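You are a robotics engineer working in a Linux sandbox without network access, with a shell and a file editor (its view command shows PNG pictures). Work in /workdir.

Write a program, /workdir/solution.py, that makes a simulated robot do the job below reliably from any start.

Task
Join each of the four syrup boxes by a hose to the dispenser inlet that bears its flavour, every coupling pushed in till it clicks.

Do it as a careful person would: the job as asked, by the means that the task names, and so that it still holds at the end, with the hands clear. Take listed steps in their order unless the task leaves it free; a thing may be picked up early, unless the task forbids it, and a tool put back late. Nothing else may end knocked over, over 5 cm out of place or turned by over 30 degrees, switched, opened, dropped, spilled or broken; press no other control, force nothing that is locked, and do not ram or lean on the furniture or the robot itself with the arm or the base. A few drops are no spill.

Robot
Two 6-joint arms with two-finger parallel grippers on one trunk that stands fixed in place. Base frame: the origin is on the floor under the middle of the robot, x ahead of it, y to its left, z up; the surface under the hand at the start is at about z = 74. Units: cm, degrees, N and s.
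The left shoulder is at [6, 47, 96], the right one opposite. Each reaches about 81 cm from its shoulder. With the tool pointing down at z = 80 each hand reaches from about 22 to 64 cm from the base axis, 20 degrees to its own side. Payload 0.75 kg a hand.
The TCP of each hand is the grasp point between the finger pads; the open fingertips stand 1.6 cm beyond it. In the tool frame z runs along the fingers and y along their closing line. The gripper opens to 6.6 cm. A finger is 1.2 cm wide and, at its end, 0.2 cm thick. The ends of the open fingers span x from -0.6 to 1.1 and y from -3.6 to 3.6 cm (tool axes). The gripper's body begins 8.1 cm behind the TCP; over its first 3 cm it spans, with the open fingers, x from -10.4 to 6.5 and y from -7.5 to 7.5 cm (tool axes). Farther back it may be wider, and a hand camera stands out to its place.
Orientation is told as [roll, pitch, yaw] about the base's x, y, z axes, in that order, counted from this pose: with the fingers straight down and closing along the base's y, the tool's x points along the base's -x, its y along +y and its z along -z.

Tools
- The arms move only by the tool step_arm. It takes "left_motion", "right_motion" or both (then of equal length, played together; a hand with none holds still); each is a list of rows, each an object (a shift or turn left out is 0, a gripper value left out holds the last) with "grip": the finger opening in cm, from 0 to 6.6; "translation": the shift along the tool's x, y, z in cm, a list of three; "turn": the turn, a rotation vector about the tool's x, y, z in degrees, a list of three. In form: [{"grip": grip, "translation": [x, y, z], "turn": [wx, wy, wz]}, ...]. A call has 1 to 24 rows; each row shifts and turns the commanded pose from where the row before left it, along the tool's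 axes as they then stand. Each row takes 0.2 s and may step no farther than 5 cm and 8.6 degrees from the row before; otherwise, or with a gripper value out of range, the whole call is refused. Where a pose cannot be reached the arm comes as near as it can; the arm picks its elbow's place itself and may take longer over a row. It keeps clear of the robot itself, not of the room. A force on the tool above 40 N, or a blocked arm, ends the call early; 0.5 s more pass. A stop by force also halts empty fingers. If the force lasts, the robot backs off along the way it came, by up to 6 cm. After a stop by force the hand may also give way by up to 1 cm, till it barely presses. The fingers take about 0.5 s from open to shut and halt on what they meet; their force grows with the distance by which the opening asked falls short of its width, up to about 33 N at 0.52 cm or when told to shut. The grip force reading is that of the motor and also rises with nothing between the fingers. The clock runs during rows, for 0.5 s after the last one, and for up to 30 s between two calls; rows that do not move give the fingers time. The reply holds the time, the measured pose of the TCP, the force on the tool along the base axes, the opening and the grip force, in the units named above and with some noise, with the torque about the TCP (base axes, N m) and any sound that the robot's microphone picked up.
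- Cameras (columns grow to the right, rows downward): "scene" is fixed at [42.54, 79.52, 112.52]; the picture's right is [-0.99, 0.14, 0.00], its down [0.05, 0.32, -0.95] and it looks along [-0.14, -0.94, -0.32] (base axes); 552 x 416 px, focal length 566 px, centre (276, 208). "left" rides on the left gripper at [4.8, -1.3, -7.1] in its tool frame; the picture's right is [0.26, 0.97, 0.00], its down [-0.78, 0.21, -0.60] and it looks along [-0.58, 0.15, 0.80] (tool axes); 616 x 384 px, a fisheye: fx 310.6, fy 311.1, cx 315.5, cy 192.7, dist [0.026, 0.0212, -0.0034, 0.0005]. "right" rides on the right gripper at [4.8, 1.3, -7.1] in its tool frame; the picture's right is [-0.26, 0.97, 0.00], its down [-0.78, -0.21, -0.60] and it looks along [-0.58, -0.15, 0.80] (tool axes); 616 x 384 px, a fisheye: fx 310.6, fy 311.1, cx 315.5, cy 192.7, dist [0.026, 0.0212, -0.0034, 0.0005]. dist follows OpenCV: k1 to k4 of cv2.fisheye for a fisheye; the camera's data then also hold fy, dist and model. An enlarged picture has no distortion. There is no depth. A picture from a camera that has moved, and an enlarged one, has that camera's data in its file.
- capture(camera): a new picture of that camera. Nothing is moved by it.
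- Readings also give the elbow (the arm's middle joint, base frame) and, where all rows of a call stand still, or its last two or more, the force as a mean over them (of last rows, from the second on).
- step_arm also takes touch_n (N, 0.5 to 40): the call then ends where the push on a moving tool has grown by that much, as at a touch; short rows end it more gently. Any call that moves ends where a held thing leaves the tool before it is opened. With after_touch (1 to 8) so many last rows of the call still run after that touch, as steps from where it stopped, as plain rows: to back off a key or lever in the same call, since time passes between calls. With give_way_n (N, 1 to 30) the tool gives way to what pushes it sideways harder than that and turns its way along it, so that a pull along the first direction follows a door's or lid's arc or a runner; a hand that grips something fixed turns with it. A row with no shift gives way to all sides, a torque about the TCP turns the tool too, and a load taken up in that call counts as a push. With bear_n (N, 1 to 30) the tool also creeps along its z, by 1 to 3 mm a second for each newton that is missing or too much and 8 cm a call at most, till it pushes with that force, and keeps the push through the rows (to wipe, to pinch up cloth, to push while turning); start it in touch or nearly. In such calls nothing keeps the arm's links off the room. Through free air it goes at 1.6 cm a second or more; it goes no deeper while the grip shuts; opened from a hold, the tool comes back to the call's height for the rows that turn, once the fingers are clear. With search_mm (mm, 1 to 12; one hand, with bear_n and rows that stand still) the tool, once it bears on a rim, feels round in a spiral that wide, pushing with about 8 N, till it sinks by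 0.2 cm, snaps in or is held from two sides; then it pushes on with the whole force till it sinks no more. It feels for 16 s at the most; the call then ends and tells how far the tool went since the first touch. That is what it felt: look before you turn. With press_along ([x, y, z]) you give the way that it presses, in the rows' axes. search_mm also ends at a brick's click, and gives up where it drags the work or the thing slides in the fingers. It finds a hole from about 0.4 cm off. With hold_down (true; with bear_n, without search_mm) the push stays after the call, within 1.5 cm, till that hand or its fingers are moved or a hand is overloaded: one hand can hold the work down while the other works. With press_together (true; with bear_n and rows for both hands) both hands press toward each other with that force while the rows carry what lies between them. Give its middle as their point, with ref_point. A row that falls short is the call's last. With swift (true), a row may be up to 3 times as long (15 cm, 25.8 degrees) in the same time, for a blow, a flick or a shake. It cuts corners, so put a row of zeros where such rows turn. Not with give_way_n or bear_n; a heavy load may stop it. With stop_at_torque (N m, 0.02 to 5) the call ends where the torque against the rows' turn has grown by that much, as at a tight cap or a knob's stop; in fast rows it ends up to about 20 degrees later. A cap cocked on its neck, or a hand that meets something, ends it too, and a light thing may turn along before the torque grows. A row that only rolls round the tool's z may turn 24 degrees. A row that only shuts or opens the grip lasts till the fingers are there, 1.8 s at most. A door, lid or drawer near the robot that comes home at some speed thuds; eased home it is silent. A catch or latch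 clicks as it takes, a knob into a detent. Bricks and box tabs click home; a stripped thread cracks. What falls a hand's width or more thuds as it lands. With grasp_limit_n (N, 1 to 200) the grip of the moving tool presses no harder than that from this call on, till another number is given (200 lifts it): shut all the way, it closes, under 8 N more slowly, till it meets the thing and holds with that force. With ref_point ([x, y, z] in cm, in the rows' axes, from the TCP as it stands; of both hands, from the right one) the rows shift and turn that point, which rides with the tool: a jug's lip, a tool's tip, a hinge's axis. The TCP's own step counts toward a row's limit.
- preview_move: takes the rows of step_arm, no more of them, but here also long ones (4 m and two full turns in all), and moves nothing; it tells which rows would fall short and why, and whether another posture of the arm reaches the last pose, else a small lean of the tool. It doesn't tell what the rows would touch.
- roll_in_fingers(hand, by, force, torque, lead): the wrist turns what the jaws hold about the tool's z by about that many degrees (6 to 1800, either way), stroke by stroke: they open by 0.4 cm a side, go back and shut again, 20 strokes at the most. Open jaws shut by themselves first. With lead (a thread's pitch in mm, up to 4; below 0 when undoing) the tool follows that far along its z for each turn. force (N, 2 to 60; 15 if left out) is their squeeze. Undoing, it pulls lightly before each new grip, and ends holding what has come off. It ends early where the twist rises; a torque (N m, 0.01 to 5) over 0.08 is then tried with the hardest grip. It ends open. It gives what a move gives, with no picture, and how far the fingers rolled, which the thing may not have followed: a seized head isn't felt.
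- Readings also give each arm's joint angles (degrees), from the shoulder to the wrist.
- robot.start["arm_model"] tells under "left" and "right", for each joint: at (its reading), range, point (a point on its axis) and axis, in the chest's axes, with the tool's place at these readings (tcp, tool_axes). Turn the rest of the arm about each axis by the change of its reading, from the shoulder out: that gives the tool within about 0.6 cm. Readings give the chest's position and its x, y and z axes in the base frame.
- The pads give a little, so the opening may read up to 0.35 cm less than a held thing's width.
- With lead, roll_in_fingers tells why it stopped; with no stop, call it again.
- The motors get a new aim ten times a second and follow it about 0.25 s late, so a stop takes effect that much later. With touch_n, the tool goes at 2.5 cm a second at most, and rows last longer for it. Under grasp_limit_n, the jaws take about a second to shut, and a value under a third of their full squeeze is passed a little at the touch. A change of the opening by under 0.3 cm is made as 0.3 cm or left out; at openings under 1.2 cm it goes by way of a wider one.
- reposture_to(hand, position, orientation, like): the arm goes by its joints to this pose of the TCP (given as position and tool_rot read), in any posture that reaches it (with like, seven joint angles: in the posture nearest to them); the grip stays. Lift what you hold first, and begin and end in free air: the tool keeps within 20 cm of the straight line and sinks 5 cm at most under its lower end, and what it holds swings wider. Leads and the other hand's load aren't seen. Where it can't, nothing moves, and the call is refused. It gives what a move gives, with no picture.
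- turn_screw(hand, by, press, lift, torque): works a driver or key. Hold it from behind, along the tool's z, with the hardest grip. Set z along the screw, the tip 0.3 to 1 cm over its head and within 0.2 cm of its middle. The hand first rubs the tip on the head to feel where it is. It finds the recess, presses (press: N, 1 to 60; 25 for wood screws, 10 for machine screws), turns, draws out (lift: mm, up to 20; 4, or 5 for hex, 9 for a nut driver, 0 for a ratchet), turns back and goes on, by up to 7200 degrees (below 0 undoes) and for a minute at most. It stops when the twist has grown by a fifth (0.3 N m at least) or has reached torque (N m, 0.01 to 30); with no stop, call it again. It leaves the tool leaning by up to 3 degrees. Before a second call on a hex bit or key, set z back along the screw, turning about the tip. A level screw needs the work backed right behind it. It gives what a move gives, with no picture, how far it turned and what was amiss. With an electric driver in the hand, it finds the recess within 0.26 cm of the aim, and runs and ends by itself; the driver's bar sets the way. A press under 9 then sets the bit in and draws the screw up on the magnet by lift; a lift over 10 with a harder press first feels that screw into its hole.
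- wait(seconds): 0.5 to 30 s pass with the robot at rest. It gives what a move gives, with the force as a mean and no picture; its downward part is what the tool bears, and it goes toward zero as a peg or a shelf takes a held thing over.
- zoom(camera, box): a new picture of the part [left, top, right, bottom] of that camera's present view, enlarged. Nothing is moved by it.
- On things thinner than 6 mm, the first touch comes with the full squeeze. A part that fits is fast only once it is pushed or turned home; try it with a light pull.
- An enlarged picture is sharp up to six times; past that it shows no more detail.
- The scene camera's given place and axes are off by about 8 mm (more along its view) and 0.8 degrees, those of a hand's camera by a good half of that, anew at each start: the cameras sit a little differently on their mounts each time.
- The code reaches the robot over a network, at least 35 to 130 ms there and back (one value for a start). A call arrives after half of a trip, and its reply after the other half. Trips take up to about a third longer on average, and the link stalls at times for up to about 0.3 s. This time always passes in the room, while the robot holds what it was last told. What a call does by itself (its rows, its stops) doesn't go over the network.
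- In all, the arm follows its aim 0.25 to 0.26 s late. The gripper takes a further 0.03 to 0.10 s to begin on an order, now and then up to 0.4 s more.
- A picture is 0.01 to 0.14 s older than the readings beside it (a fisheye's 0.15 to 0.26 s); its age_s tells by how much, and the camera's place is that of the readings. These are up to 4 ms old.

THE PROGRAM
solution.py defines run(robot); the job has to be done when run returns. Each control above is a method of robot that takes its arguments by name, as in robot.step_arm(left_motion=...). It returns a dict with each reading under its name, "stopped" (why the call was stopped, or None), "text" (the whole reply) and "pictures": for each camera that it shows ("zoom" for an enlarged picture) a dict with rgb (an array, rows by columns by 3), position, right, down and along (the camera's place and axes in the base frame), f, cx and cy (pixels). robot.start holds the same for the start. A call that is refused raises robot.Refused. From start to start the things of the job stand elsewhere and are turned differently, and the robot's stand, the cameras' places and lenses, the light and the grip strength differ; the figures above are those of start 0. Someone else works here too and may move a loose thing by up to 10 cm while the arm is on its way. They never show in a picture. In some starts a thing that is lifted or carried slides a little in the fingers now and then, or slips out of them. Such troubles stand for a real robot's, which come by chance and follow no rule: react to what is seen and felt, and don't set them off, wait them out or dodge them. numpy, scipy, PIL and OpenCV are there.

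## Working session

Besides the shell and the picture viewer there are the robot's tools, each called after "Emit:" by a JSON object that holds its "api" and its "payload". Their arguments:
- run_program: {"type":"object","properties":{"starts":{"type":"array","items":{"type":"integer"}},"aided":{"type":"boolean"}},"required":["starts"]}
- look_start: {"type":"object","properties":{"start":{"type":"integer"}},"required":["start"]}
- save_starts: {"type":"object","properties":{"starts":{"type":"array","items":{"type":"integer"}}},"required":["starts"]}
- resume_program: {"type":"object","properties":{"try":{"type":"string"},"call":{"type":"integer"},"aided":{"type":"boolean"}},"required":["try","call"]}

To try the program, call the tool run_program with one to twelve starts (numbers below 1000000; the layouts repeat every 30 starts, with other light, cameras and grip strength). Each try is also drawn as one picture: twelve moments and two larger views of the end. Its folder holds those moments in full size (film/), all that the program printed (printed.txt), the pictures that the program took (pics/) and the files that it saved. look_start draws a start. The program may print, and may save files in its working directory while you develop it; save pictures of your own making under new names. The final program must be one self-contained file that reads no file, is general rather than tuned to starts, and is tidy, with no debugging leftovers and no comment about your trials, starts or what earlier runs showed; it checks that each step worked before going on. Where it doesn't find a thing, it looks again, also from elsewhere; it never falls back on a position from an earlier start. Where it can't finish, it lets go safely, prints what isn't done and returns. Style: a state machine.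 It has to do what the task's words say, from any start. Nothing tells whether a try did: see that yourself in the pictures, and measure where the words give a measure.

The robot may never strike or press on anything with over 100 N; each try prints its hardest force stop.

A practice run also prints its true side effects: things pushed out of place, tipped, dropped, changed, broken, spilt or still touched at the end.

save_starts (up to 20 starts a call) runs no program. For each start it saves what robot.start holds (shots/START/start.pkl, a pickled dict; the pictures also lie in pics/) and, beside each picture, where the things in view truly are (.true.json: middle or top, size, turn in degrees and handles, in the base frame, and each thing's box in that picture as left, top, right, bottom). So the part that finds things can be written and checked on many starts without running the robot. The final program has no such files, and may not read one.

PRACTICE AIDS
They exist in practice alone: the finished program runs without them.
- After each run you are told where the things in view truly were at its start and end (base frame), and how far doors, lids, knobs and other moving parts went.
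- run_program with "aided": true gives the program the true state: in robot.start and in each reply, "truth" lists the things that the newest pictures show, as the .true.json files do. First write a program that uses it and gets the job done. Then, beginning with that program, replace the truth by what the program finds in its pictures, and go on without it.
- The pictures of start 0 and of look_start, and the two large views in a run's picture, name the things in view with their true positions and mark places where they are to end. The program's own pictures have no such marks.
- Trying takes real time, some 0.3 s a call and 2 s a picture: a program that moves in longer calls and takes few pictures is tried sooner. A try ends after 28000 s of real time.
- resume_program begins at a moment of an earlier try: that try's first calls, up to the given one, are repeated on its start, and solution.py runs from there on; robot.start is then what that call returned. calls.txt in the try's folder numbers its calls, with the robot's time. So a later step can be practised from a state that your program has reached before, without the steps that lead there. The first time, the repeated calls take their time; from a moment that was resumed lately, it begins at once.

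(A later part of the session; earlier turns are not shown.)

```bash
cd /workdir; cat dev/parts/g_job.py
```

```text
# ------------------------------------------------------------------ the job

class Job:
    """A state machine: each state is a method that returns the next one.

    A hose goes to its box first and is then traced from there to its other end, which goes to the inlet.
    A coupling that no one hand can both pick and plug is first laid down where one can.
    """
    MOST_ROUNDS = 45

    def __init__(self, robot):
        self.robot = robot
        self.arms = {arm.side: arm for arm in (Arm(robot, 'left'), Arm(robot, 'right'))}
        self.corrections = {side: np.eye(3) for side in self.arms}
        self.sockets, self.side_of, self.order, self.plugged = {}, {}, [], set()
        self.rounds = self.attempt = 0
        self.arm = self.taker = self.survey = self.target = None
        self.coupling = self.grasp = self.held = self.socket = self.roll = self.after_pick = self.tug = None
        self.start_afresh()

    def start_afresh(self):
        """Forgets what went wrong with the last target."""
        self.failed_grasps, self.phantoms, self.covered, self.failed_ways = [], [], [], []
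        self.shifts = self.drags = self.doubts = self.regrips = 0
        self.doubtful, self.hint, self.plugging = False, None, None

    def run(self):
        state = self.find_the_sockets
        while state is not None:
            note(f'[{max(a.reply["time"] for a in self.arms.values()):.0f}]', state.__name__)
            try:
                state = state()
            except (Setback, self.robot.Refused) as trouble:
                note('SETBACK', state.__name__, trouble)
                self.attempt += 1
                state = self.recover(state, trouble)

    def recover(self, failed, trouble):
        """The state that follows on a setback."""
        if failed in (self.go_to_coupling, self.pick):
            self.failed_grasps.append((self.coupling, self.grasp))
        if isinstance(trouble, Covered):
            self.covered.append(self.coupling)
        if failed in (self.carry, self.insert, self.press, self.regrip):
            self.failed_ways.append((self.arm, self.grasp.tilt))
            if self.plugging and self.plugging.inside:
                return self.regrip if self.regrips < 3 else self.release
            if 0.3 < self.arm.opening < 2.1:
                return self.put_down
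        if failed == self.release:
            return self.look if self.order else self.find_the_sockets
        return None if failed == self.finish else self.release

    def use(self, arm):
        """Makes this the working arm, with the other out of its way."""
        if arm is not self.arm:
            other = self.arms[-arm.side]
            other.travel(Pose(np.array([30, 42 * other.side, 104]), hand_axes(X, 0)))
            self.arm = arm

    def survey_side(self, side):
        self.use(self.arms[side])
        pictures = look_over(self.arm, middle_of_inlets(self.sockets)[1], self.attempt)
        keep('survey', pictures, self, side)
        self.survey = Survey(side, pictures, self.corrections[side], self.sockets, self.plugged)
        self.sockets = self.survey.sockets

    def amend(self, surveyed, found):
        """Lets what the hand has found from nearby correct this survey and the later ones of its side."""
        self.survey.amend(surveyed, found)
        self.corrections[self.survey.side], self.sockets = self.survey.correction, self.survey.sockets

    @property
    def anchor(self):
        """The socket that holds the other end of the hose for the target, or None."""
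        return next((key for key in self.plugged if key[0] == self.target[0]), None)

    @property
    def spare_hose(self):
        """Whether a loose hose lies on the target's side besides the one for the target."""
        begun = {flavour for flavour, _ in self.plugged} | {self.target[0]}
        return any(side == self.survey.side and flavour not in begun for flavour, side in self.side_of.items())

    def moves_for_pair(self, rear, front):
        """The moves of which one comes next to part two loose hoses.

        Hoses that are woven together only part when one is lifted, which is done away from the table's edge.
        """
        survey = self.survey
        inner, outer = survey.inner_bed(), survey.outer_bed(front)
        tangled = bool(survey.map.crossings(rear.path, front.path))
        within_reach = is_ready(self.arms[survey.side], min(rear.start, rear.end, key=lambda end: end.origin[0]))
        note('  pair', outer.holds(rear), inner.holds(front), within_reach, survey.is_slipping(rear), survey.is_parked(front), survey.map.crossings(rear.path, front.path))
        if survey.is_slipping(rear):
            return [Move(rear, inner, front)]
        if not survey.is_parked(front):
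            return [Move(front, outer, rear)]
        if tangled:
            return [Move(rear, inner, front, lifted=True)] + [Move(front, inner, rear, lifted=True)] * survey.is_parked(rear)
        return [Move(rear, inner, front)] * bool(outer.holds(rear) > 8 or not within_reach)

    def moves_before(self, hose):
        """The moves of loose hoses of which one is called for before this hose is taken."""
        survey = self.survey
        if self.spare_hose and not self.anchor:
            return [move for _, *pair in survey.loose_pairs()[:1] for move in self.moves_for_pair(*pair)]
        if self.spare_hose:
            spares = sorted(survey.second_hoses(hose), key=lambda way: way.cost)[:1]
            return [Move(spare, survey.outer_bed(spare), hose, lifted=bool(survey.map.crossings(spare.path, hose.path)))
                    for spare in spares if spare.cost < UNTRACED and not survey.is_parked(spare)]
        return [] if self.anchor or survey.is_parked(hose) else [Move(hose, survey.outer_bed(hose))]

    def best_fetch(self, hoses):
        """How to bring the end of the likeliest hose that allows it into the open; None if none does."""
        survey, anchor = self.survey, self.survey.plugged.get(self.anchor)
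        for hose in [hose for hose in hoses[:3] if hose.cost < hoses[0].cost + 8 or not self.anchor]:
            if anchor and hose.hangs(survey.edge) and len(hose.path) < 0.7 * HOSE_LENGTH:
                fetch = cheapest(hauls(hose, self.arms[survey.side], survey, anchor, self.failed_grasps))
            else:
                places = self.places_for(hose.end)
                fetch = cheapest(fetch for arm in self.arms.values()
                                 for fetch in fetches(hose, arm, survey, places, anchor, self.failed_grasps))
            if fetch is not None:
                return fetch
        return None

    def places_for(self, coupling):
        return resting_places(self.survey, self.taker, min(2 * self.shifts + 3, 8), coupling, self.survey.plugged.get(self.anchor))

    def plugging_ways(self, spare):
        """What it costs each arm, for each tilt of its hand, to plug a coupling into the target."""
        found = {(arm, tilt): plugging_roll(arm, self.survey, self.target, self.sockets[self.target], nominal_hold(tilt), spare)
                 for arm in self.arms.values() for tilt in (25, 35)}
        return {way: best[0] + 2 * self.failed_ways.count(way) for way, best in found.items() if best is not None}

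    def candidates(self):
        """The hoses whose ends may serve for the target, the best first."""
        survey, spare_hose = self.survey, self.spare_hose
        hoses = survey.far_ends(self.anchor, self.hint, spare_hose) if self.anchor else survey.first_ends(spare_hose)
        hoses = [hose.dearer(8 * (1 - survey.certainty(hose.end)) * sum(distance(hose.end, place) < 3 for place in self.phantoms))
                 for hose in hoses]
        hoses.sort(key=lambda hose: hose.cost)
        note('  ends', *[f'{hose.cost:.1f}@{hose.end.at(3)[:2]}' for hose in hoses[:4]])
        keep('ends', self, hoses)
        rivals = [hose for hose in hoses[1:] if hose.cost < hoses[0].cost + 4
                  and (distance(hose.end, hoses[0].end) > 7 or survey.certainty(hose.end) > 0)]
        known = hoses and self.hint and self.hint.weight == SURE and distance(self.hint.place, hoses[0].end) < 4.5
        self.doubtful = bool(self.anchor and spare_hose and self.doubts < 3 and rivals and not known)
        return hoses

    # ---- states

    def find_the_sockets(self):
        self.rounds += 1
        if self.rounds > 4:
            return self.finish
        found = {}
        for side, arm in self.arms.items():
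            self.use(arm)
            found[side] = find_sockets(socket_map(look_over(arm, 0, self.attempt)))
        both = [key for key in found[1] if key in found[-1] and key[1] == 'inlet']
        offset = np.median([found[1][key].origin - found[-1][key].origin for key in both], 0)
        middle = middle_of_inlets({**found[1], **found[-1]})[1]
        for key in itertools.product(FLAVOURS, ('box', 'inlet')):
            lines = [(side, sockets[key].shifted(-side * offset / 2)) for side, sockets in found.items() if key in sockets]
            if not lines:
                raise Setback(f'the {key[0]} {key[1]} is not to be seen')
            side, self.sockets[key] = max(lines, key=lambda item: item[0] * (item[1].origin[1] - middle))
        return self.settle_the_order

    def settle_the_order(self):
        middle = middle_of_inlets(self.sockets)[1]
        aside = {flavour: self.sockets[flavour, 'box'].origin[1] - middle for flavour in FLAVOURS}
        self.side_of = {flavour: int(np.sign(aside[flavour])) for flavour in FLAVOURS}
        # The inner boxes come first, and of each pair the one whose hose has to change hands, while there is room for that.
        by_distance = sorted(FLAVOURS, key=lambda flavour: abs(aside[flavour]))
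        flavours = sorted(FLAVOURS, key=lambda flavour: (flavour in by_distance[2:], aside[flavour] * (middle + 2) > 0, abs(aside[flavour])))
        self.order = [(flavour, kind) for kind in ('box', 'inlet') for flavour in flavours[:2]]
        self.order += itertools.product(flavours[2:], ('box', 'inlet'))
        return self.look

    def look(self):
        self.rounds += 1
        self.target = next((key for key in self.order if key not in self.plugged), None)
        if self.target is None or self.rounds > self.MOST_ROUNDS:
            return self.finish
        self.survey_side(self.side_of[self.target[0]])
        if self.survey.empty_sockets():
            note('EMPTY', self.survey.empty_sockets())
            self.plugged -= self.survey.empty_sockets()
            return self.look
        return self.choose

    def choose(self):
        """Settles which hand takes which coupling how, and whether that goes to the socket or to another place first."""
        survey, hoses = self.survey, self.candidates()
        plugging = self.plugging_ways(spare=1) or self.plugging_ways(spare=0)
        note('  target', self.target, {(a.name, t): round(c, 1) for (a, t), c in plugging.items()})
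        if not plugging or not hoses:
            raise Setback('no coupling is to be seen' if plugging else 'no hand reaches the socket')
        self.taker, least = min(plugging, key=plugging.get)[0], min(plugging.values())
        ways = [(cost - least, arm, [grasp for grasp in PLUGGING_GRASPS if grasp.tilt == tilt], self.carry)
                for (arm, tilt), cost in plugging.items() if not self.doubtful]
        ways += [(8 if arm is self.taker else 10, arm, SHIFTING_GRASPS, self.put_down) for arm in self.arms.values()]
        plans = []
        # An end that is not seen at all gives way to one that is nearly as likely.
        margin = np.inf if not self.anchor else 4 if hoses[0].hangs(survey.edge) else 0
        for hose, (cost, arm, grasps, then) in itertools.product([hose for hose in hoses if hose.cost <= hoses[0].cost + margin], ways):
            found = best_grasp(arm, survey, hose.end, grasps, self.failed_grasps)
            if found is not None:
                cost += 20 * sum(distance(hose.end, place) < 3 or survey.certainty(hose.end) < 0.4 for place in self.covered)
                plans.append((hose.cost + cost + found[0], hose, arm, found[1], then))
        best = cheapest(plans)
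        moves = self.moves_before(best[1] if best else hoses[0]) if self.drags < 4 else []
        self.tug = best_removal(moves, self.arms[survey.side], survey, self.failed_grasps)
        if self.tug is not None:
            self.drags += 1
            return self.settle_on(self.tug.arm, self.tug.stretch, self.tug.grasp, self.draw_free)
        self.doubts += self.doubtful
        if self.doubtful and self.doubts == 1:
            raise Setback('it is not clear which coupling ends the hose')
        if best is None or best[0] > hoses[0].cost + 20:
            self.tug = self.best_fetch(hoses)
            if self.tug is not None and (best is None or self.tug.cost + 14 < best[0]):
                return self.settle_on(self.tug.arm, self.tug.stretch, self.tug.grasp, self.draw_free)
        if best is None:
            raise Setback('no coupling can be grasped')
        _, hose, arm, grasp, then = best
        return self.settle_on(arm, hose.end, grasp, then)

    def settle_on(self, arm, coupling, grasp, after_pick):
        self.coupling, self.grasp, self.after_pick = coupling, grasp, after_pick
        note('  plan', 0.0, arm.name, self.coupling, self.grasp, self.after_pick.__name__, 'doubtful' * int(self.doubtful))
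        keep('plan', self, arm)
        self.use(arm)
        return self.go_to_coupling

    def go_to_coupling(self):
        found = approach(self.arm, self.survey, self.coupling, self.grasp)
        if not self.grasp.on_hose:
            self.amend(self.coupling.at(COUPLING.middle), found.at(COUPLING.middle))
        self.coupling = found
        return self.pick

    def pick(self):
        self.held = take(self.arm, self.coupling, self.grasp)
        if not self.grasp.on_hose:
            lift(self.arm, self.held, self.grasp)
        return self.after_pick

    def draw_free(self):
        """Tugs at the hose. The next look tells what that has done; a further tug will take hold elsewhere."""
        self.failed_grasps.append((self.coupling, self.grasp))
        self.phantoms, self.covered, self.hint = self.phantoms + self.covered, [], self.tug.hint or self.hint
        pull(self.arm, self.tug)
        return self.release

    def carry(self):
        """Brings the coupling to above the socket, and finds the socket and the roll of the hand for it."""
        arm, (flavour, kind), guess = self.arm, self.target, self.sockets[self.target]
        way = plugging_roll(arm, self.survey, self.target, guess, nominal_hold(self.grasp.tilt), 0)
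        if way is None:
            raise Setback('the socket is out of reach')
        arm.renew_aim()
        self.held, self.socket = find_socket(arm, self.held, flavour, guess, way[1])
        check_grip(arm, self.grasp)
        note('  guess', self.socket.origin - guess.origin)
        if kind == 'inlet':
            self.amend(guess.origin, self.socket.origin)
        else:
            self.sockets[self.target] = Line(np.r_[self.socket.origin[:2], SOCKET_HEIGHT], unit(self.socket.axis * LEVEL))
        way = plugging_roll(arm, self.survey, self.target, self.socket, self.held, 0)
        note('  roll', way, 'place', -self.held.origin @ self.held.axis, 'tilt', tilt_of(self.held))
        if way is None or -self.held.origin @ self.held.axis < 2.45 or tilt_of(self.held) > 45:
            raise Setback('the coupling cannot be plugged in as it lies in the fingers')
        self.roll = way[1]
        if kind == 'box' and not self.spare_hose:
            # The hose's other end hangs under the hand; it is set down aside, where it will stay clear of the plug.
            aside = plugging_pose(self.held, self.socket, 5.5, self.roll).shifted(UP - 5 * self.survey.side * Y)
            if arm.reaches(aside) and self.survey.obstacles.hand_clearance(aside, 2) > 1:
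                arm.travel(aside, step=3)
        return self.insert

    def insert(self):
        self.plugging = Plugging(self.arm, self.held, self.socket, self.target[0], self.roll)
        self.plugging.rehearse()
        return self.press

    def press(self):
        for _ in range(3):
            if not self.plugging.inside:
                self.plugging.line_up()
            if self.plugging.press_home():
                self.plugged.add(self.target)
                self.start_afresh()
                note('PLUGGED', self.target)
                return self.release
        raise Setback('the coupling does not click')

    def regrip(self):
        self.regrips += 1
        self.plugging.take_again()
        return self.press

    def put_down(self):
        arm, survey = self.arm, self.survey
        if arm.pose.position[2] < CARRY_HEIGHT - 3:
            back = arm.aim.shifted(3 * self.held.to_base(arm.aim).axis)
            arm.follow([back, back.raised_to(CARRY_HEIGHT)], step=2)
        place, pose = best_laying(arm, survey, self.grasp, self.places_for(self.coupling))
        self.hint, self.shifts = Hint(place, 0 if self.doubtful else SURE), self.shifts + 1
        lay_down(arm, pose)
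        return self.release

    def release(self):
        self.plugging = None
        let_go(self.arm)
        return self.look if self.order else self.find_the_sockets

    def finish(self):
        for side in self.arms:
            self.use(self.arms[side])
        keep('final', self)
        for flavour, kind in itertools.product(FLAVOURS, ('box', 'inlet')):
            if (flavour, kind) not in self.plugged:
                print(f'Not done: no coupling has clicked into the {flavour} {kind}.')


def run(robot):
    Job(robot).run()
```

```bash
cd /workdir; cat dev/parts/e_plan.py
```

```text
# ------------------------------------------------------------------ the survey of one side of the table

def plugged_in(socket):
    """The coupling that sits home in a socket."""
    return Line(socket.at(STEM_LENGTH), -socket.axis)


def middle_of_inlets(sockets):
    return np.mean([line.origin for (_, kind), line in sockets.items() if kind == 'inlet'], 0)


def look_over(arm, middle, attempt):
    """Pictures of the arm's side of the table, all from one spot; each attempt has another."""
    x, y, z = [(31, 19, 109), (34, 24, 108), (28, 15, 107), (28, 24, 110)][attempt % 4]
    spot, pictures = np.array([x, middle + y * arm.side, z]), []
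    for pitch in np.radians([-31, -17, -3, 11, 25]):
        axes = turn(-pitch * Y) @ hand_axes(heading(np.radians(-15 * arm.side)), 0)
        arm.travel(Pose(spot - axes @ arm.camera, axes), grip=6.6)
        if not arm.calibrated:
            arm.calibrate_camera()
        pictures.append(arm.picture())
    join_views(pictures)
    return pictures


def socket_map(pictures):
    middle = pictures[0].eye[1]
    return Map(pictures, (35, middle - 46), (72, middle + 46), SOCKET_HEIGHT)


class Bed(NamedTuple):
    """A place for a loose hose to lie as a U: the middle between its ends, and the direction from there to its bend."""
    ends: np.ndarray
    direction: np.ndarray

    @property
    def bend(self):
        return self.ends + 0.49 * HOSE_LENGTH * self.direction

    def holds(self, hose):
        """How many cm of a hose lie in this bed."""
        along, aside, _ = axes_along(self.direction) @ (hose.path - self.ends).T
        return np.sum((along > -COUPLING_LENGTH) & (along < HOSE_LENGTH / 2) & (np.abs(aside) < 4))


class Survey:
    """The sockets and hoses on one side of the table, from pictures that are turned by a `correction` first."""

    def __init__(self, side, pictures, correction, sockets, plugged):
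        self.side, self.pictures, self.sockets, self.keys = side, pictures, sockets, set(plugged)
        self.correction = np.eye(3)
        self.read(correction)

    def read(self, correction):
        self.correction = correction @ self.correction
        for picture in self.pictures:
            picture.axes = picture.axes @ correction.T
        self.sockets, self.seen = track_sockets(socket_map(self.pictures), self.sockets)
        self.dispenser = middle_of_inlets(self.sockets)
        middle = self.dispenser + [-15, 18 * self.side, 0]
        self.map = HoseMap(self.pictures, middle - [27, 42, 0], middle + [27, 42, 0])
        self.edge, self.traced = self.table_edge(), {}
        self.plugged = {key: plugged_in(self.sockets[key]) for key in self.keys}
        self.obstacles = Obstacles(self.sockets, self.plugged)
        self.map.mark_taken([self.half_from(key) for key in self.keys if self.is_joined(key[0]) and self.in_view(key)])
        self.loose = [coupling for coupling in self.map.couplings(0.42) if self.is_loose(coupling)]
        self.plain = [(coupling, self.certainty(coupling)) for coupling in self.own() if self.certainty(coupling) > 0]

    def amend(self, surveyed, found):
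        """Turns the pictures so that a point lies where the hand has found it."""
        self.read(turn_between(unit(surveyed - self.map.eye), unit(np.r_[found[:2], surveyed[2]] - self.map.eye)))

    def is_joined(self, flavour):
        return {(flavour, 'box'), (flavour, 'inlet')} <= self.keys

    def in_view(self, key):
        return abs(self.sockets[key].origin - self.map.eye)[1] < 32

    def half_from(self, key):
        """The half of a joined hose that leaves this socket. The two halves form a V."""
        ends = np.array([self.plugged[key[0], kind].at(COUPLING_LENGTH) for kind in ('box', 'inlet')])
        bend = ends.mean(0) - np.sqrt(max(0, HOSE_LENGTH ** 2 - np.linalg.norm(ends[0] - ends[1]) ** 2)) / 2 * X
        fronts = self.map.trace(self.plugged[key], HOSE_LENGTH // 2 + 1)
        return path_through(fronts, np.argmin(fronts[-1].costs + 0.05 * ((fronts[-1].points - bend) ** 2 @ LEVEL)))

    def table_edge(self):
        """How far ahead of the robot the table begins."""
        colour = self.map.log - self.map.log[..., 1:2] * [1, 0.85, 1]
        table = np.median(colour[np.abs(self.map.points[..., 0] - self.dispenser[0] + 12) < 8], 0)
        share = (np.linalg.norm(colour - table, axis=2) < 0.15).mean(0)
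        return self.map.points[0, np.argmax(share > 0.35), 0]

    def is_loose(self, coupling, beside=None):
        """Whether something that looks like a coupling lies on the table and is none of the plugged ones.

        It may lie right under the plugged one that is named `beside`.
        """
        middle = coupling.at(COUPLING.middle)
        for other in self.plugged.values():
            along, aside, _ = axes_along(other.axis) @ (middle - self.map.image_of(other.at(COUPLING.middle)))
            in_line = abs(along) < 5 and abs(aside) < 2 and abs(coupling.axis @ other.axis) > 0.8
            if other is not beside and (in_line or np.hypot(along, aside) < 1.5):
                return False
        if self.certainty(coupling) == 0 and (middle[0] < self.edge + 1.5 or self.map.share(self.map.taken, coupling) > 0.6):
            return False
        return self.edge - 2 < middle[0] < self.dispenser[0] + 4

    def empty_sockets(self):
        """The sockets that should hold a coupling but plainly do not."""
        def bare(coupling):
            cells = self.map.image_of(coupling.at(COUPLING.middle)) + grid([-0.5, 0, 0.5], np.arange(-2, 2.1, 0.5), [0])[None]
            return self.map.value(self.map.white + ~self.map.clear, cells).max() < 0.15
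        return {key for key in self.seen & self.keys if abs(self.sockets[key].origin - self.map.eye)[1] < 24 and bare(self.plugged[key])}

    def certainty(self, coupling):
        """From 0 for what may as well be a crossing of hoses, to 1 for what surely is a coupling."""
        return np.clip((self.map.score(coupling) - 0.6) / 0.3, 0, 1)

    def own(self, hint=None):
        """The likeliest loose couplings that belong to this side, which those do that are near the hint."""
        alone = sum(self.outward(self.sockets[key].origin) < 0 for key in self.keys if key[1] == 'box') >= 2
        return [coupling for coupling in self.loose if self.outward(coupling.at(8)) > 0
                or (alone and self.certainty(coupling) > 0.3) or (hint and distance(hint.place, coupling) < 7)][:12]

    def hoses_from(self, coupling):
        key = coupling.origin.tobytes()
        if key not in self.traced:
            # A loose hose springs into a narrow U, with its ends side by side.
            loose = coupling.origin[2] < SOCKET_HEIGHT - 1
            self.traced[key] = [hose.dearer(loose * np.clip(0.6 * (distance(coupling, hose.end) - 7), 0, 3))
                                for hose in self.map.follow(coupling, self.edge)
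                                if self.is_loose(hose.end, coupling) or hose.path[-1, 0] < self.edge]
        return list(self.traced[key])

    def exposure(self, places):
        """How far places lie within the strip where a coupling may slip off the table or out of the hands' reach."""
        return np.maximum(0, max(self.edge + 6, Arm.TRUNK_FRONT + 11) - places[..., 0])

    def place(self, ahead, outward):
        """The point so far ahead of the table's edge, and so far out from the middle of the dispenser."""
        return np.array([self.edge + ahead, self.dispenser[1] + self.side * outward, 0])

    def outer_bed(self, hose):
        """Where this hose is to wait for the outer box: outside the plugged ones, and far enough ahead to stay on the table."""
        return Bed(self.place(18, 31), unit(self.side * Y + np.clip(hose.path[:, 0].mean() - self.edge - 18, -4, 2) / 26 * X))

    def inner_bed(self):
        """Where the hose for the inner box is taken from: clear of the outer bed, and with its ends within reach."""
        ends = self.place(max(12, Arm.TRUNK_FRONT + 14.5 - self.edge), 5)
        return Bed(ends, unit(self.place(10, 31) - ends))

    def is_parked(self, hose):
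        """Whether a loose hose lies well enough in the outer bed."""
        return bool(self.outward(hose.path).min() > 26 and hose.path[:, 0].mean() > self.edge + 11)

    def is_slipping(self, hose):
        """Whether so much of a loose hose hangs over the edge that it will not stay."""
        return np.mean(hose.path[:, 0] < self.edge) > 0.25

    def seclusion(self, hose):
        """How far a loose hose lies toward the place for parking."""
        return np.mean(hose.path[:, 0] - self.edge + 0.7 * self.outward(hose.path))

    def outward(self, points):
        """How far points lie out from the middle of the dispenser, toward this side."""
        return self.side * (points[..., 1] - self.dispenser[1])

    def unlikeness(self, coupling):
        return UNLIKENESS * (1 - self.map.score(coupling))

    def first_ends(self, spare_hose):
        """The hoses whose ends may go to a box, the best first.

        Of two hoses the rear one goes first, since the other would sweep it off the table. A hose is best taken by the end
        from which it will curve toward the inlets without a loop, unless that leaves its other end near the table's edge.
        """
        ends = []
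        for coupling in self.own():
            stub = untraced(coupling)
            hose = min(self.hoses_from(coupling) + [stub._replace(path=stub.path[::-1])], key=lambda hose: hose.cost)
            steps = np.diff(hose.path, axis=0)
            curve = self.side * np.cross(steps[:-1], steps[1:])[:, 2].sum()
            cost = (1 - 0.7 * self.certainty(coupling)) * (hose.cost + self.unlikeness(coupling)) + 2 * np.clip(1 - curve, 0, 2)
            near, far = coupling.at(COUPLING.middle), hose.end.at(COUPLING.middle)
            cost += min(2 * self.exposure(far - 6 * X), 20) * (far[0] < near[0]) + spare_hose * 1.2 * self.seclusion(hose)
            ends.append(Hose(hose.end, hose.path[::-1], coupling, cost))
        return best_for_each_end(ends)[:4]

    def left_over(self, *used):
        """What it costs to leave the other plain couplings of this side unaccounted for."""
        return 12 * sum(certainty for coupling, certainty in self.plain if not any(same_coupling(coupling, end) for end in used))

    def second_hoses(self, hose):
        """The ways that another, loose hose may run besides this one."""
        return [way.dearer(self.unlikeness(way.start) + 0.5 * (cdist(way.path, hose.path).min(1) < 0.6).sum()
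                           + self.left_over(hose.start, hose.end, way.start, way.end))
                for coupling in self.own() for way in self.hoses_from(coupling)
                if not (same_coupling(way.start, hose.end) or same_coupling(way.end, hose.end))]

    def loose_pairs(self):
        """The ways that two loose hoses may run, the likeliest first: their cost, the rear hose and the front one."""
        pairs = [(hose.cost + self.unlikeness(hose.start) + other.cost, *sorted((hose, other), key=self.seclusion))
                 for coupling in self.own() for hose in self.hoses_from(coupling) for other in self.second_hoses(hose)]
        return sorted(pairs, key=lambda pair: pair[0])

    def far_ends(self, key, hint, spare_hose):
        """The ways that the hose may run that is plugged in here, the likeliest first.

        A way costs what it costs by itself, plus the best account of the couplings that are then left over.
        """
        ends = []
        for hose in self.hoses_from(self.plugged[key]) + [untraced(end).dearer(self.unlikeness(end)) for end in self.own(hint)]:
            accounts = [way.cost for way in self.second_hoses(hose)] if spare_hose else []
            hose = hose.dearer(min(accounts + [UNTRACED * spare_hose + self.left_over(hose.end)]))
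            hose = hose._replace(end=next((coupling for coupling in self.loose if same_coupling(coupling, hose.end)), hose.end))
            ends.append(hose.dearer(-hint.weight * np.exp(-(distance(hint.place, hose.end) / 6) ** 2) if hint else 0))
        return best_for_each_end(ends)


def best_for_each_end(hoses):
    hoses = sorted(hoses, key=lambda hose: hose.cost)
    return [hose for i, hose in enumerate(hoses) if not any(same_coupling(hose.end, other.end) for other in hoses[:i])]


class Hint(NamedTuple):
    """Where the free end of a hose was last known to lie, and how much that counts."""
    place: Line
    weight: float


SURE = 20


def distance(a, b):
    """How far two couplings lie apart."""
    return np.linalg.norm((a.at(COUPLING.middle) - b.at(COUPLING.middle))[:2])


# ------------------------------------------------------------------ room for the hand

def hand_points(opening):
    """Points all over the hand and between its fingers, in the tool's axes."""
    fingers = [(x, side * (opening / 2 + y), z) for share in np.linspace(0, 1, 9) for side in (1, 0, -1)
               for x, y, z in [(-0.2 - 2.1 * share, 0.2 + 2.8 * share, 1.67 - 7.2 * share),
                               (0.8 + 1.9 * share, 0.2 + 2.8 * share, 1.67 - 7.2 * share)]]
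    return np.concatenate([fingers, HAND_BODY])


class Obstacles:
    """The boxes, the dispenser, the sockets and the plugged hoses' ends, as upright blocks along the sockets' axes."""
    # From, to (along the axis), half the width, and the height of the top above the table.
    SPOUT, PLUG = (0, SOCKET_LENGTH, 1.4, 5.7), (STEM_LENGTH - COUPLING_LENGTH - 5, 0, 0.9, 5.1)
    BODIES = {'box': [(SOCKET_LENGTH, 24, 5.5, 11.5)], 'inlet': [(SOCKET_LENGTH, 24, 4, 8.5), (7, 24, 4, 30)]}

    def __init__(self, sockets, plugged):
        blocks = [(key, size) for key in sockets for size in [self.SPOUT] + self.BODIES[key[1]] + [self.PLUG] * (key in plugged)]
        self.spouts = [key if size is self.SPOUT else None for key, size in blocks]
        self.first, self.last, self.half_width, self.top = np.array([size for _, size in blocks]).T
        self.frames = np.array([axes_along(sockets[key].axis)[:2] for key, _ in blocks])
        self.origins = np.array([sockets[key].origin for key, _ in blocks])

    def clearance(self, points, but=None):
        """The least distance of the points from the blocks; the spout `but` does not count."""
        along, aside = np.einsum('pbk,bik->ipb', points[:, None] - self.origins, self.frames)
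        beyond = np.array([np.maximum(self.first - along, along - self.last), np.abs(aside) - self.half_width,
                           points[:, 2:] - TABLE - self.top])
        distances = np.linalg.norm(np.maximum(beyond, 0), axis=0) + np.minimum(beyond.max(0), 0)
        return distances[:, [but is None or key != but for key in self.spouts]].min()

    def hand_clearance(self, pose, opening, but=None):
        return self.clearance(pose.to_base(hand_points(opening)), but)


# ------------------------------------------------------------------ planning

class Grasp(NamedTuple):
    """How the fingers take a lying coupling: `place` cm from its tip, facing its tip or else `backward`.
< truncated lines 279-307 >
...g.
        return area.value(area.white, np.array(zones)).mean(1).sum() * (3 if self.on_hose else 0.5 if self.opening < 2.3 else 1)

    def awkwardness(self):
        if self.on_hose:
            return abs(self.tilt - 5) / 12 + (self.roll / 8) ** 2 + 3.4 - self.opening
        return (2 * abs(self.place - 3.3) ** 0.5 + abs(self.tilt - 25) / 15 + (self.roll / 11) ** 2
                + 2.5 * (3.4 - self.opening) + 2 * self.backward)


ROLLS = (0, 10, -10, 18, -18)
PLUGGING_GRASPS = [Grasp(*values) for values in itertools.product((3.3, 2.9, 3.9), (25, 35), ROLLS, (3.4, 2.7, 2.2))]
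SHIFTING_GRASPS = [Grasp(*values) for values in itertools.product((3.3, 2.2, 4.1), (25, 0), ROLLS, (3.4, 2.7, 2.2), (False, True))]
SHIFTING_GRASPS += [Grasp(3.3, tilt, roll, 2.5) for tilt in (25, 0) for roll in (27, -27)]
TUGGING_GRASPS = [Grasp(3.1, *values, True) for values in itertools.product((0, 20, -15, -28), (0, 10, -10), (3, 2.2), (False, True))]
TWIST = 8


def backed_off(pose, distance):
    return pose.shifted(pose.axes @ [0.2 * distance, 0, -distance])


def best_grasp(arm, survey, coupling, grasps, failures):
    """The cost and the best of these grasps, or None; those like one that has failed here cost more."""
    failed = [grasp for place, grasp in failures if distance(place, coupling) < 3]
    costs = [grasp.awkwardness() + 10 * grasp.clutter(survey.map, coupling)
             + sum(3 + 2 * (grasp.place == other.place) + 2 * (grasp.opening == other.opening) for other in failed) for grasp in grasps]
    best = None
    for cost, grasp in sorted(zip(costs, grasps)):
        if best and cost > best[0]:
            break
        pose = grasp.pose(coupling)
        poses = [pose, backed_off(pose, 5), backed_off(pose, 5).raised_to(CARRY_HEIGHT)]
        if all(arm.reaches(each, spare=1.5) for each in poses):
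            clearance = min(survey.obstacles.hand_clearance(each, grasp.opening) for each in poses)
            cost += 2 * max(0, 2 - clearance) ** 2
            if clearance > 0.4 and (best is None or cost < best[0]):
                best = cost, grasp
    return best


def tilt_of(held):
    """By how many degrees the hand leans back when the coupling that it holds is level."""
    return np.degrees(np.arctan2(-held.axis[2], held.axis[0]))


def plugging_pose(held, socket, gap, roll):
    """The pose that puts the tip of a coupling, held as given, `gap` before a socket."""
    axes = hand_axes(socket.axis, tilt_of(held), roll)
    axes = turn_between(axes @ -held.axis, socket.axis) @ axes
    return Pose(socket.at(-gap) - axes @ held.origin, axes)


def plugging_roll(arm, survey, key, socket, held, spare):
    """The cost and the best roll of the hand for plugging, or None. `socket` is where the arm will find the socket."""
    options = []
    for roll in np.arange(-20, 36, 2.5) * -arm.side:
        twists = [plugging_pose(held, socket, -STEM_LENGTH - 0.4, roll + twist) for twist in (TWIST, -TWIST)]
        if all(arm.reaches(pose, spare) for pose in twists + [plugging_pose(held, socket, 5, roll)]):
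            surveyed = [plugging_pose(held, survey.sockets[key], -STEM_LENGTH, roll + twist) for twist in (TWIST, -TWIST)]
            clearance = min(survey.obstacles.hand_clearance(pose, 2.2, but=key) for pose in surveyed)
            stretch = max(map(arm.stretch, twists))
            cost = (roll / 18) ** 2 + 2 * max(0, 1.5 - clearance) ** 2 + 0.1 * max(0, stretch + 4 - arm.REACH) ** 2
            options += [(cost, roll)] * int(clearance > 0.3 * spare - 0.3)
    return min(options, default=None)


def nominal_hold(tilt):
    coupling = Line(np.zeros(3), -X)
    return coupling.to_tool(Grasp(tilt=tilt).pose(coupling))


def is_ready(taker, place):
    """Whether a hand can take a coupling that lies here in the way that plugging calls for."""
    return any(taker.reaches(pose, spare=1.5) and taker.reaches(backed_off(pose, 5).raised_to(CARRY_HEIGHT), spare=1.5)
               for pose in (Grasp(roll=roll).pose(place) for roll in ROLLS[:3]))


def resting_places(survey, taker, spare, before, anchor):
    """Where a coupling may be laid down, the best first and with the cost of each: in the open, away from where it
    lay `before`, and where `taker` reaches it with some to `spare`.

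    A hose that is let go takes the shape of a V. Its ends point away from the V's bend, which should stay on the table.
    `anchor` is the coupling at the far end of the hose, if that is plugged in.
    """
    leg = 0.48 * HOSE_LENGTH
    rears = grid(np.arange(survey.edge + 5, survey.dispenser[0] - 10, 1.2),
                 survey.dispenser[1] + survey.side * np.arange(-18, 50, 1.2), [TABLE + 0.9])
    start = (before if anchor is None else anchor).at(COUPLING_LENGTH) * LEVEL + (TABLE + 0.9) * UP
    bends = start + leg * unit((before if anchor is None else anchor).axis * LEVEL)
    for _ in range(30):
        bends = bends if anchor is None else start + leg * unit(bends - start)
        bends = rears + leg * unit(bends - rears)
    # A loop in the bend turns the free end farther from the plugged one.
    loop = 0 if anchor is None else 0.25 * np.clip((rears - start)[:, 1:2] / 10, -1, 1)
    axes = unit(bends - rears + loop * np.cross(UP, bends - rears))
    middles = rears - (COUPLING_LENGTH - COUPLING.middle) * axes
    costs = 1.2 * survey.map.crowding(middles, axes) + 0.3 * np.maximum(0, survey.edge - bends[:, 0]) ** 2
    costs += 0.05 * np.abs(np.linalg.norm((middles - before.at(COUPLING.middle)) * LEVEL, axis=1) - 8)
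    costs += 2 * survey.exposure(middles - X) + 0.15 * survey.exposure(middles - 8 * X)
    if anchor is not None:
        costs += np.maximum(0, np.linalg.norm(rears - start, axis=1) - 1.6 * leg) ** 2
    # A coupling that is let go swings a little; the hand may lean toward its shoulder.
    swings = [axes @ turn(swing * UP) for swing in np.radians([-14, 14])]
    wrists = [[middles + along * swung + aside * np.cross(UP, swung) + above * UP
               for roll in (15, -15) for along, aside, above in [Grasp(roll=roll).pose(lying(0 * X, X)).to_base(taker.wrist) - TABLE * UP]]
              for swung in swings]
    stretches = np.linalg.norm(wrists - taker.shoulder, axis=3).min(1).max(0)
    costs += 0.3 * np.maximum(0, stretches + spare - taker.REACH) ** 2 + 3
    for i in np.argsort(costs)[:250]:
        costs[i] -= 1.5 * sum(is_ready(taker, lying(middles[i] + axes[i], swung[i])) for swung in swings)
    return [(costs[i], lying(middles[i], axes[i])) for i in np.argsort(costs)]


def can_lay(arm, survey, pose):
    return (arm.stretch(pose) < arm.REACH and all(arm.reaches(each, spare=1) for each in (pose, pose.raised_to(CARRY_HEIGHT + 2)))
            and survey.obstacles.hand_clearance(pose, 3.4) > 2.5)


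def can_take_again(survey, place):
    return survey.obstacles.hand_clearance(Grasp().pose(place), 3.4) > 2.5


def best_laying(arm, survey, grasp, places):
    """The best of these places where the arm can lay down a coupling that it holds so, and the hand's pose there."""
    for cost, place in places:
        for roll in ROLLS if can_take_again(survey, place) else ():
            pose = grasp._replace(roll=roll, opening=2.7).pose(place)
            if can_lay(arm, survey, pose):
                note('  rest', cost, place, roll)
                return place, pose
    raise Setback('there is no place to lay the coupling down')


class Tug(NamedTuple):
    """A pull on a stretch of hose, which is `tethered` if it is plugged in, along a `way` of poses.

    The `hint` tells where that should bring a coupling that is sought.
    """
    cost: float
    arm: Arm
    stretch: Line
    grasp: Grasp
    way: list
    tethered: bool = False
    hint: Hint = None


def holds_on(path, indices, arm, survey, failures):
    """Yields where along a path, on which stretch, with which grasp and at what cost the arm can take hold of a hose."""
    for i, backward in itertools.product(indices, (False, True)):
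        stretch, area = lying(path[i], unit(path[i - 2] - path[i + 2])), survey.map
        if path[i, 0] > survey.edge and area.share(area.white, stretch) > 0.5 and area.share(area.taken, stretch) < 0.2:
            found = best_grasp(arm, survey, stretch, [grasp for grasp in TUGGING_GRASPS if grasp.backward == backward], failures)
            if found is not None:
                yield i, stretch, found[1], found[0] + 2 * max(0, survey.edge + 2 - path[i, 0])


def is_passable(arm, survey, poses):
    """Whether the hand can go from pose to pose without touching anything or spinning round."""
    return (all(arm.reaches(pose, spare=1) for pose in poses[1:])
            and np.abs(np.diff([arm.solve(pose) for pose in poses], axis=0)).max() < 2.4
            and min(survey.obstacles.hand_clearance(pose, 1) for pair in zip(poses, poses[1:]) for pose in arm.route(*pair)) > 0.4)


def fetches(hose, arm, survey, places, anchor, failures):
    """Yields ways to take a hose near its end, draw that out from under whatever hinders, and lay it at one of the places."""
    path = hose.path
    apart = [i for i in range(len(path) - 3, 20, -2) if anchor is None or cdist(path[[i]], path[:17]).min() > 1.6]
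    for i, stretch, grasp, cost in holds_on(path, apart, arm, survey, failures):
        start, free = grasp.pose(stretch), len(path) - i
        behind, height = COUPLING_LENGTH - COUPLING.middle + min(free, 14), min(4 + 0.7 * free, 20)
        drawn_back = [pose for pose in (start.shifted(back * stretch.axis + 4 * UP) for back in (6, 2)) if arm.reaches(pose, spare=1)]
        slack = [(place_cost, place) for place_cost, place in places[::2] if anchor is None or 0.88 * i > np.linalg.norm(
            place.at(COUPLING.middle + behind) + height * UP - anchor.at(COUPLING_LENGTH))]
        for place_cost, place in slack[:100]:
            end = grasp._replace(roll=0).pose(place.shifted(behind * place.axis))
            way = drawn_back[:1] + [end.shifted(height * UP - 0.3 * behind * place.axis), end.shifted(0.5 * UP)]
            if can_lay(arm, survey, end) and can_take_again(survey, place) and is_passable(arm, survey, [start] + way):
                yield Tug(hose.cost + cost + place_cost + 0.4 * free, arm, stretch, grasp, way, anchor is not None, Hint(place, 3))
                break


def hauls(hose, arm, survey, anchor, failures):
    """Yields ways to bring up the end of a plugged hose that hangs over the edge.

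    The hand takes the hose at the edge, raises it over the plug, which drags the end onto the table, and lays it down outward.
    """
    rear, outward = anchor.at(COUPLING_LENGTH), survey.side * np.cross(anchor.axis, UP)
    for i, stretch, grasp, cost in holds_on(hose.path, range(len(hose.path) - 3, 15, -1), arm, survey, failures):
        start, way = grasp.pose(stretch), []
        for back, aside, up, swing in HAUL:
            direction = anchor.axis * np.cos(np.radians(swing)) + outward * np.sin(np.radians(swing))
            axes = hand_axes(-direction if grasp.backward else direction, grasp.tilt * (1 - swing / 90))
            way.append(Pose(rear + (i + 1) * (back * anchor.axis + aside * outward + up * UP), axes))
        if is_passable(arm, survey, [start] + way):
            yield Tug(hose.cost + cost + 2 * (len(hose.path) - i), arm, stretch, grasp, way, tethered=True)


# Back from the plug, outward and up, as shares of the hose's length to the hand; and how far outward the hose leaves the hand.
HAUL = [(0.7, 0.05, 0.4, 15), (0.25, 0.12, 0.72, 55), (-0.2, 0.15, 0.68, 90), (0, 0.55, 0.5, 90), (0.3, 0.75, -0.05, 70)]


class Move(NamedTuple):
    """A loose hose is to be dragged or `lifted` into a bed, past an `other` one."""
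    hose: Hose
    bed: Bed
    other: Hose = None
    lifted: bool = False

    @property
    def apex(self):
        path = self.hose.path
        return np.linalg.norm(path - (path[0] + path[-1]) / 2, axis=1).argmax()

    def holds(self, arm, survey, failures):
        """Yields the cost, the stretch and the grasp of the holds that would do.

        The fingers take a leg of the hose's U, since they would flatten the bend. They keep away from the other hose, most of
        all from where that lies on this one and would ride along.
        """
        path, other = self.hose.path, self.other
        # A hose that is dragged broadside is held nearer its ends, or they would swing back.
        lever = 6 if self.lifted else 8 + 8 * unit(LEVEL * ((self.bed.ends + self.bed.bend) / 2 - path.mean(0)))[0] ** 2
        crossings = survey.map.crossings(path, other.path) if other else []
        for i, stretch, grasp, cost in holds_on(path, range(7, len(path) - 7, 2), arm, survey, failures):
            cost += 0.4 * abs(abs(i - self.apex) - lever)
            cost += sum(lower * (1 - abs(j - HOSE_LENGTH / 2) / 35) * (2 + 8 * np.exp(-((i - at) / 12) ** 2)) for at, j, lower in crossings)
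            cost += 2 * max(0, 4 - cdist(other.path, path[[i]]).min()) + 0.15 * self.bed.holds(other) if other else 0
            yield cost, stretch, grasp

    def ways(self, start, survey):
        """Yields the ways on which the hand may go from this pose, the best first.

        A lifted hose is swung aside as it comes down, so that each of its ends lands on its own side.
        """
        bed, apex = self.bed, self.hose.path[self.apex] * LEVEL
        laid = start.turned(turn_between(unit(apex - self.hose.path.mean(0) * LEVEL), bed.direction), apex).shifted(bed.bend - apex)
        left = axes_along(bed.direction)[1]
        across = left * np.sign(left @ (bed.bend - laid.position))
        for ahead, height in [(0, 34), (0, 29), (2, 32), (-2, 32), (0, 24), (-4, 27), (4, 27)]:
            way = [start.shifted(2.5 * UP)]
            way += [start.shifted((survey.edge + 14 - start.position[0]) * X + height * UP)] * self.lifted
            landing = [(22, 8, height), (17, 8, height - 8), (7, -2, 14)] if self.lifted else [(8, 0, 5)]
            yield way + [laid.shifted(ahead * X - back * bed.direction + aside * across + up * UP)
                         for back, aside, up in landing + [(-2, 0, 4.5), (0, 0, 0.5)]]


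def best_removal(moves, arm, survey, failures):
    """The best tug that makes one of these moves, or None."""
    holds = [(*hold, move) for move in moves if len(move.hose.path) > 0.7 * HOSE_LENGTH for hold in move.holds(arm, survey, failures)]
    best = None
    for cost, stretch, grasp, move in sorted(holds, key=lambda hold: hold[0]):
        start = grasp.pose(stretch)
        for rank, way in enumerate(move.ways(start, survey)):
            if best and best.cost <= cost + 0.5 * rank:
                break
            if (min(pose.position[0] for pose in way[1:]) > survey.edge + 2 and can_lay(arm, survey, way[-1])
                    and is_passable(arm, survey, [start] + way)):
                best = Tug(cost + 0.5 * rank, arm, stretch, grasp, way)
    return best


def cheapest(plans):
    return min(plans, key=lambda plan: plan[0], default=None)
```

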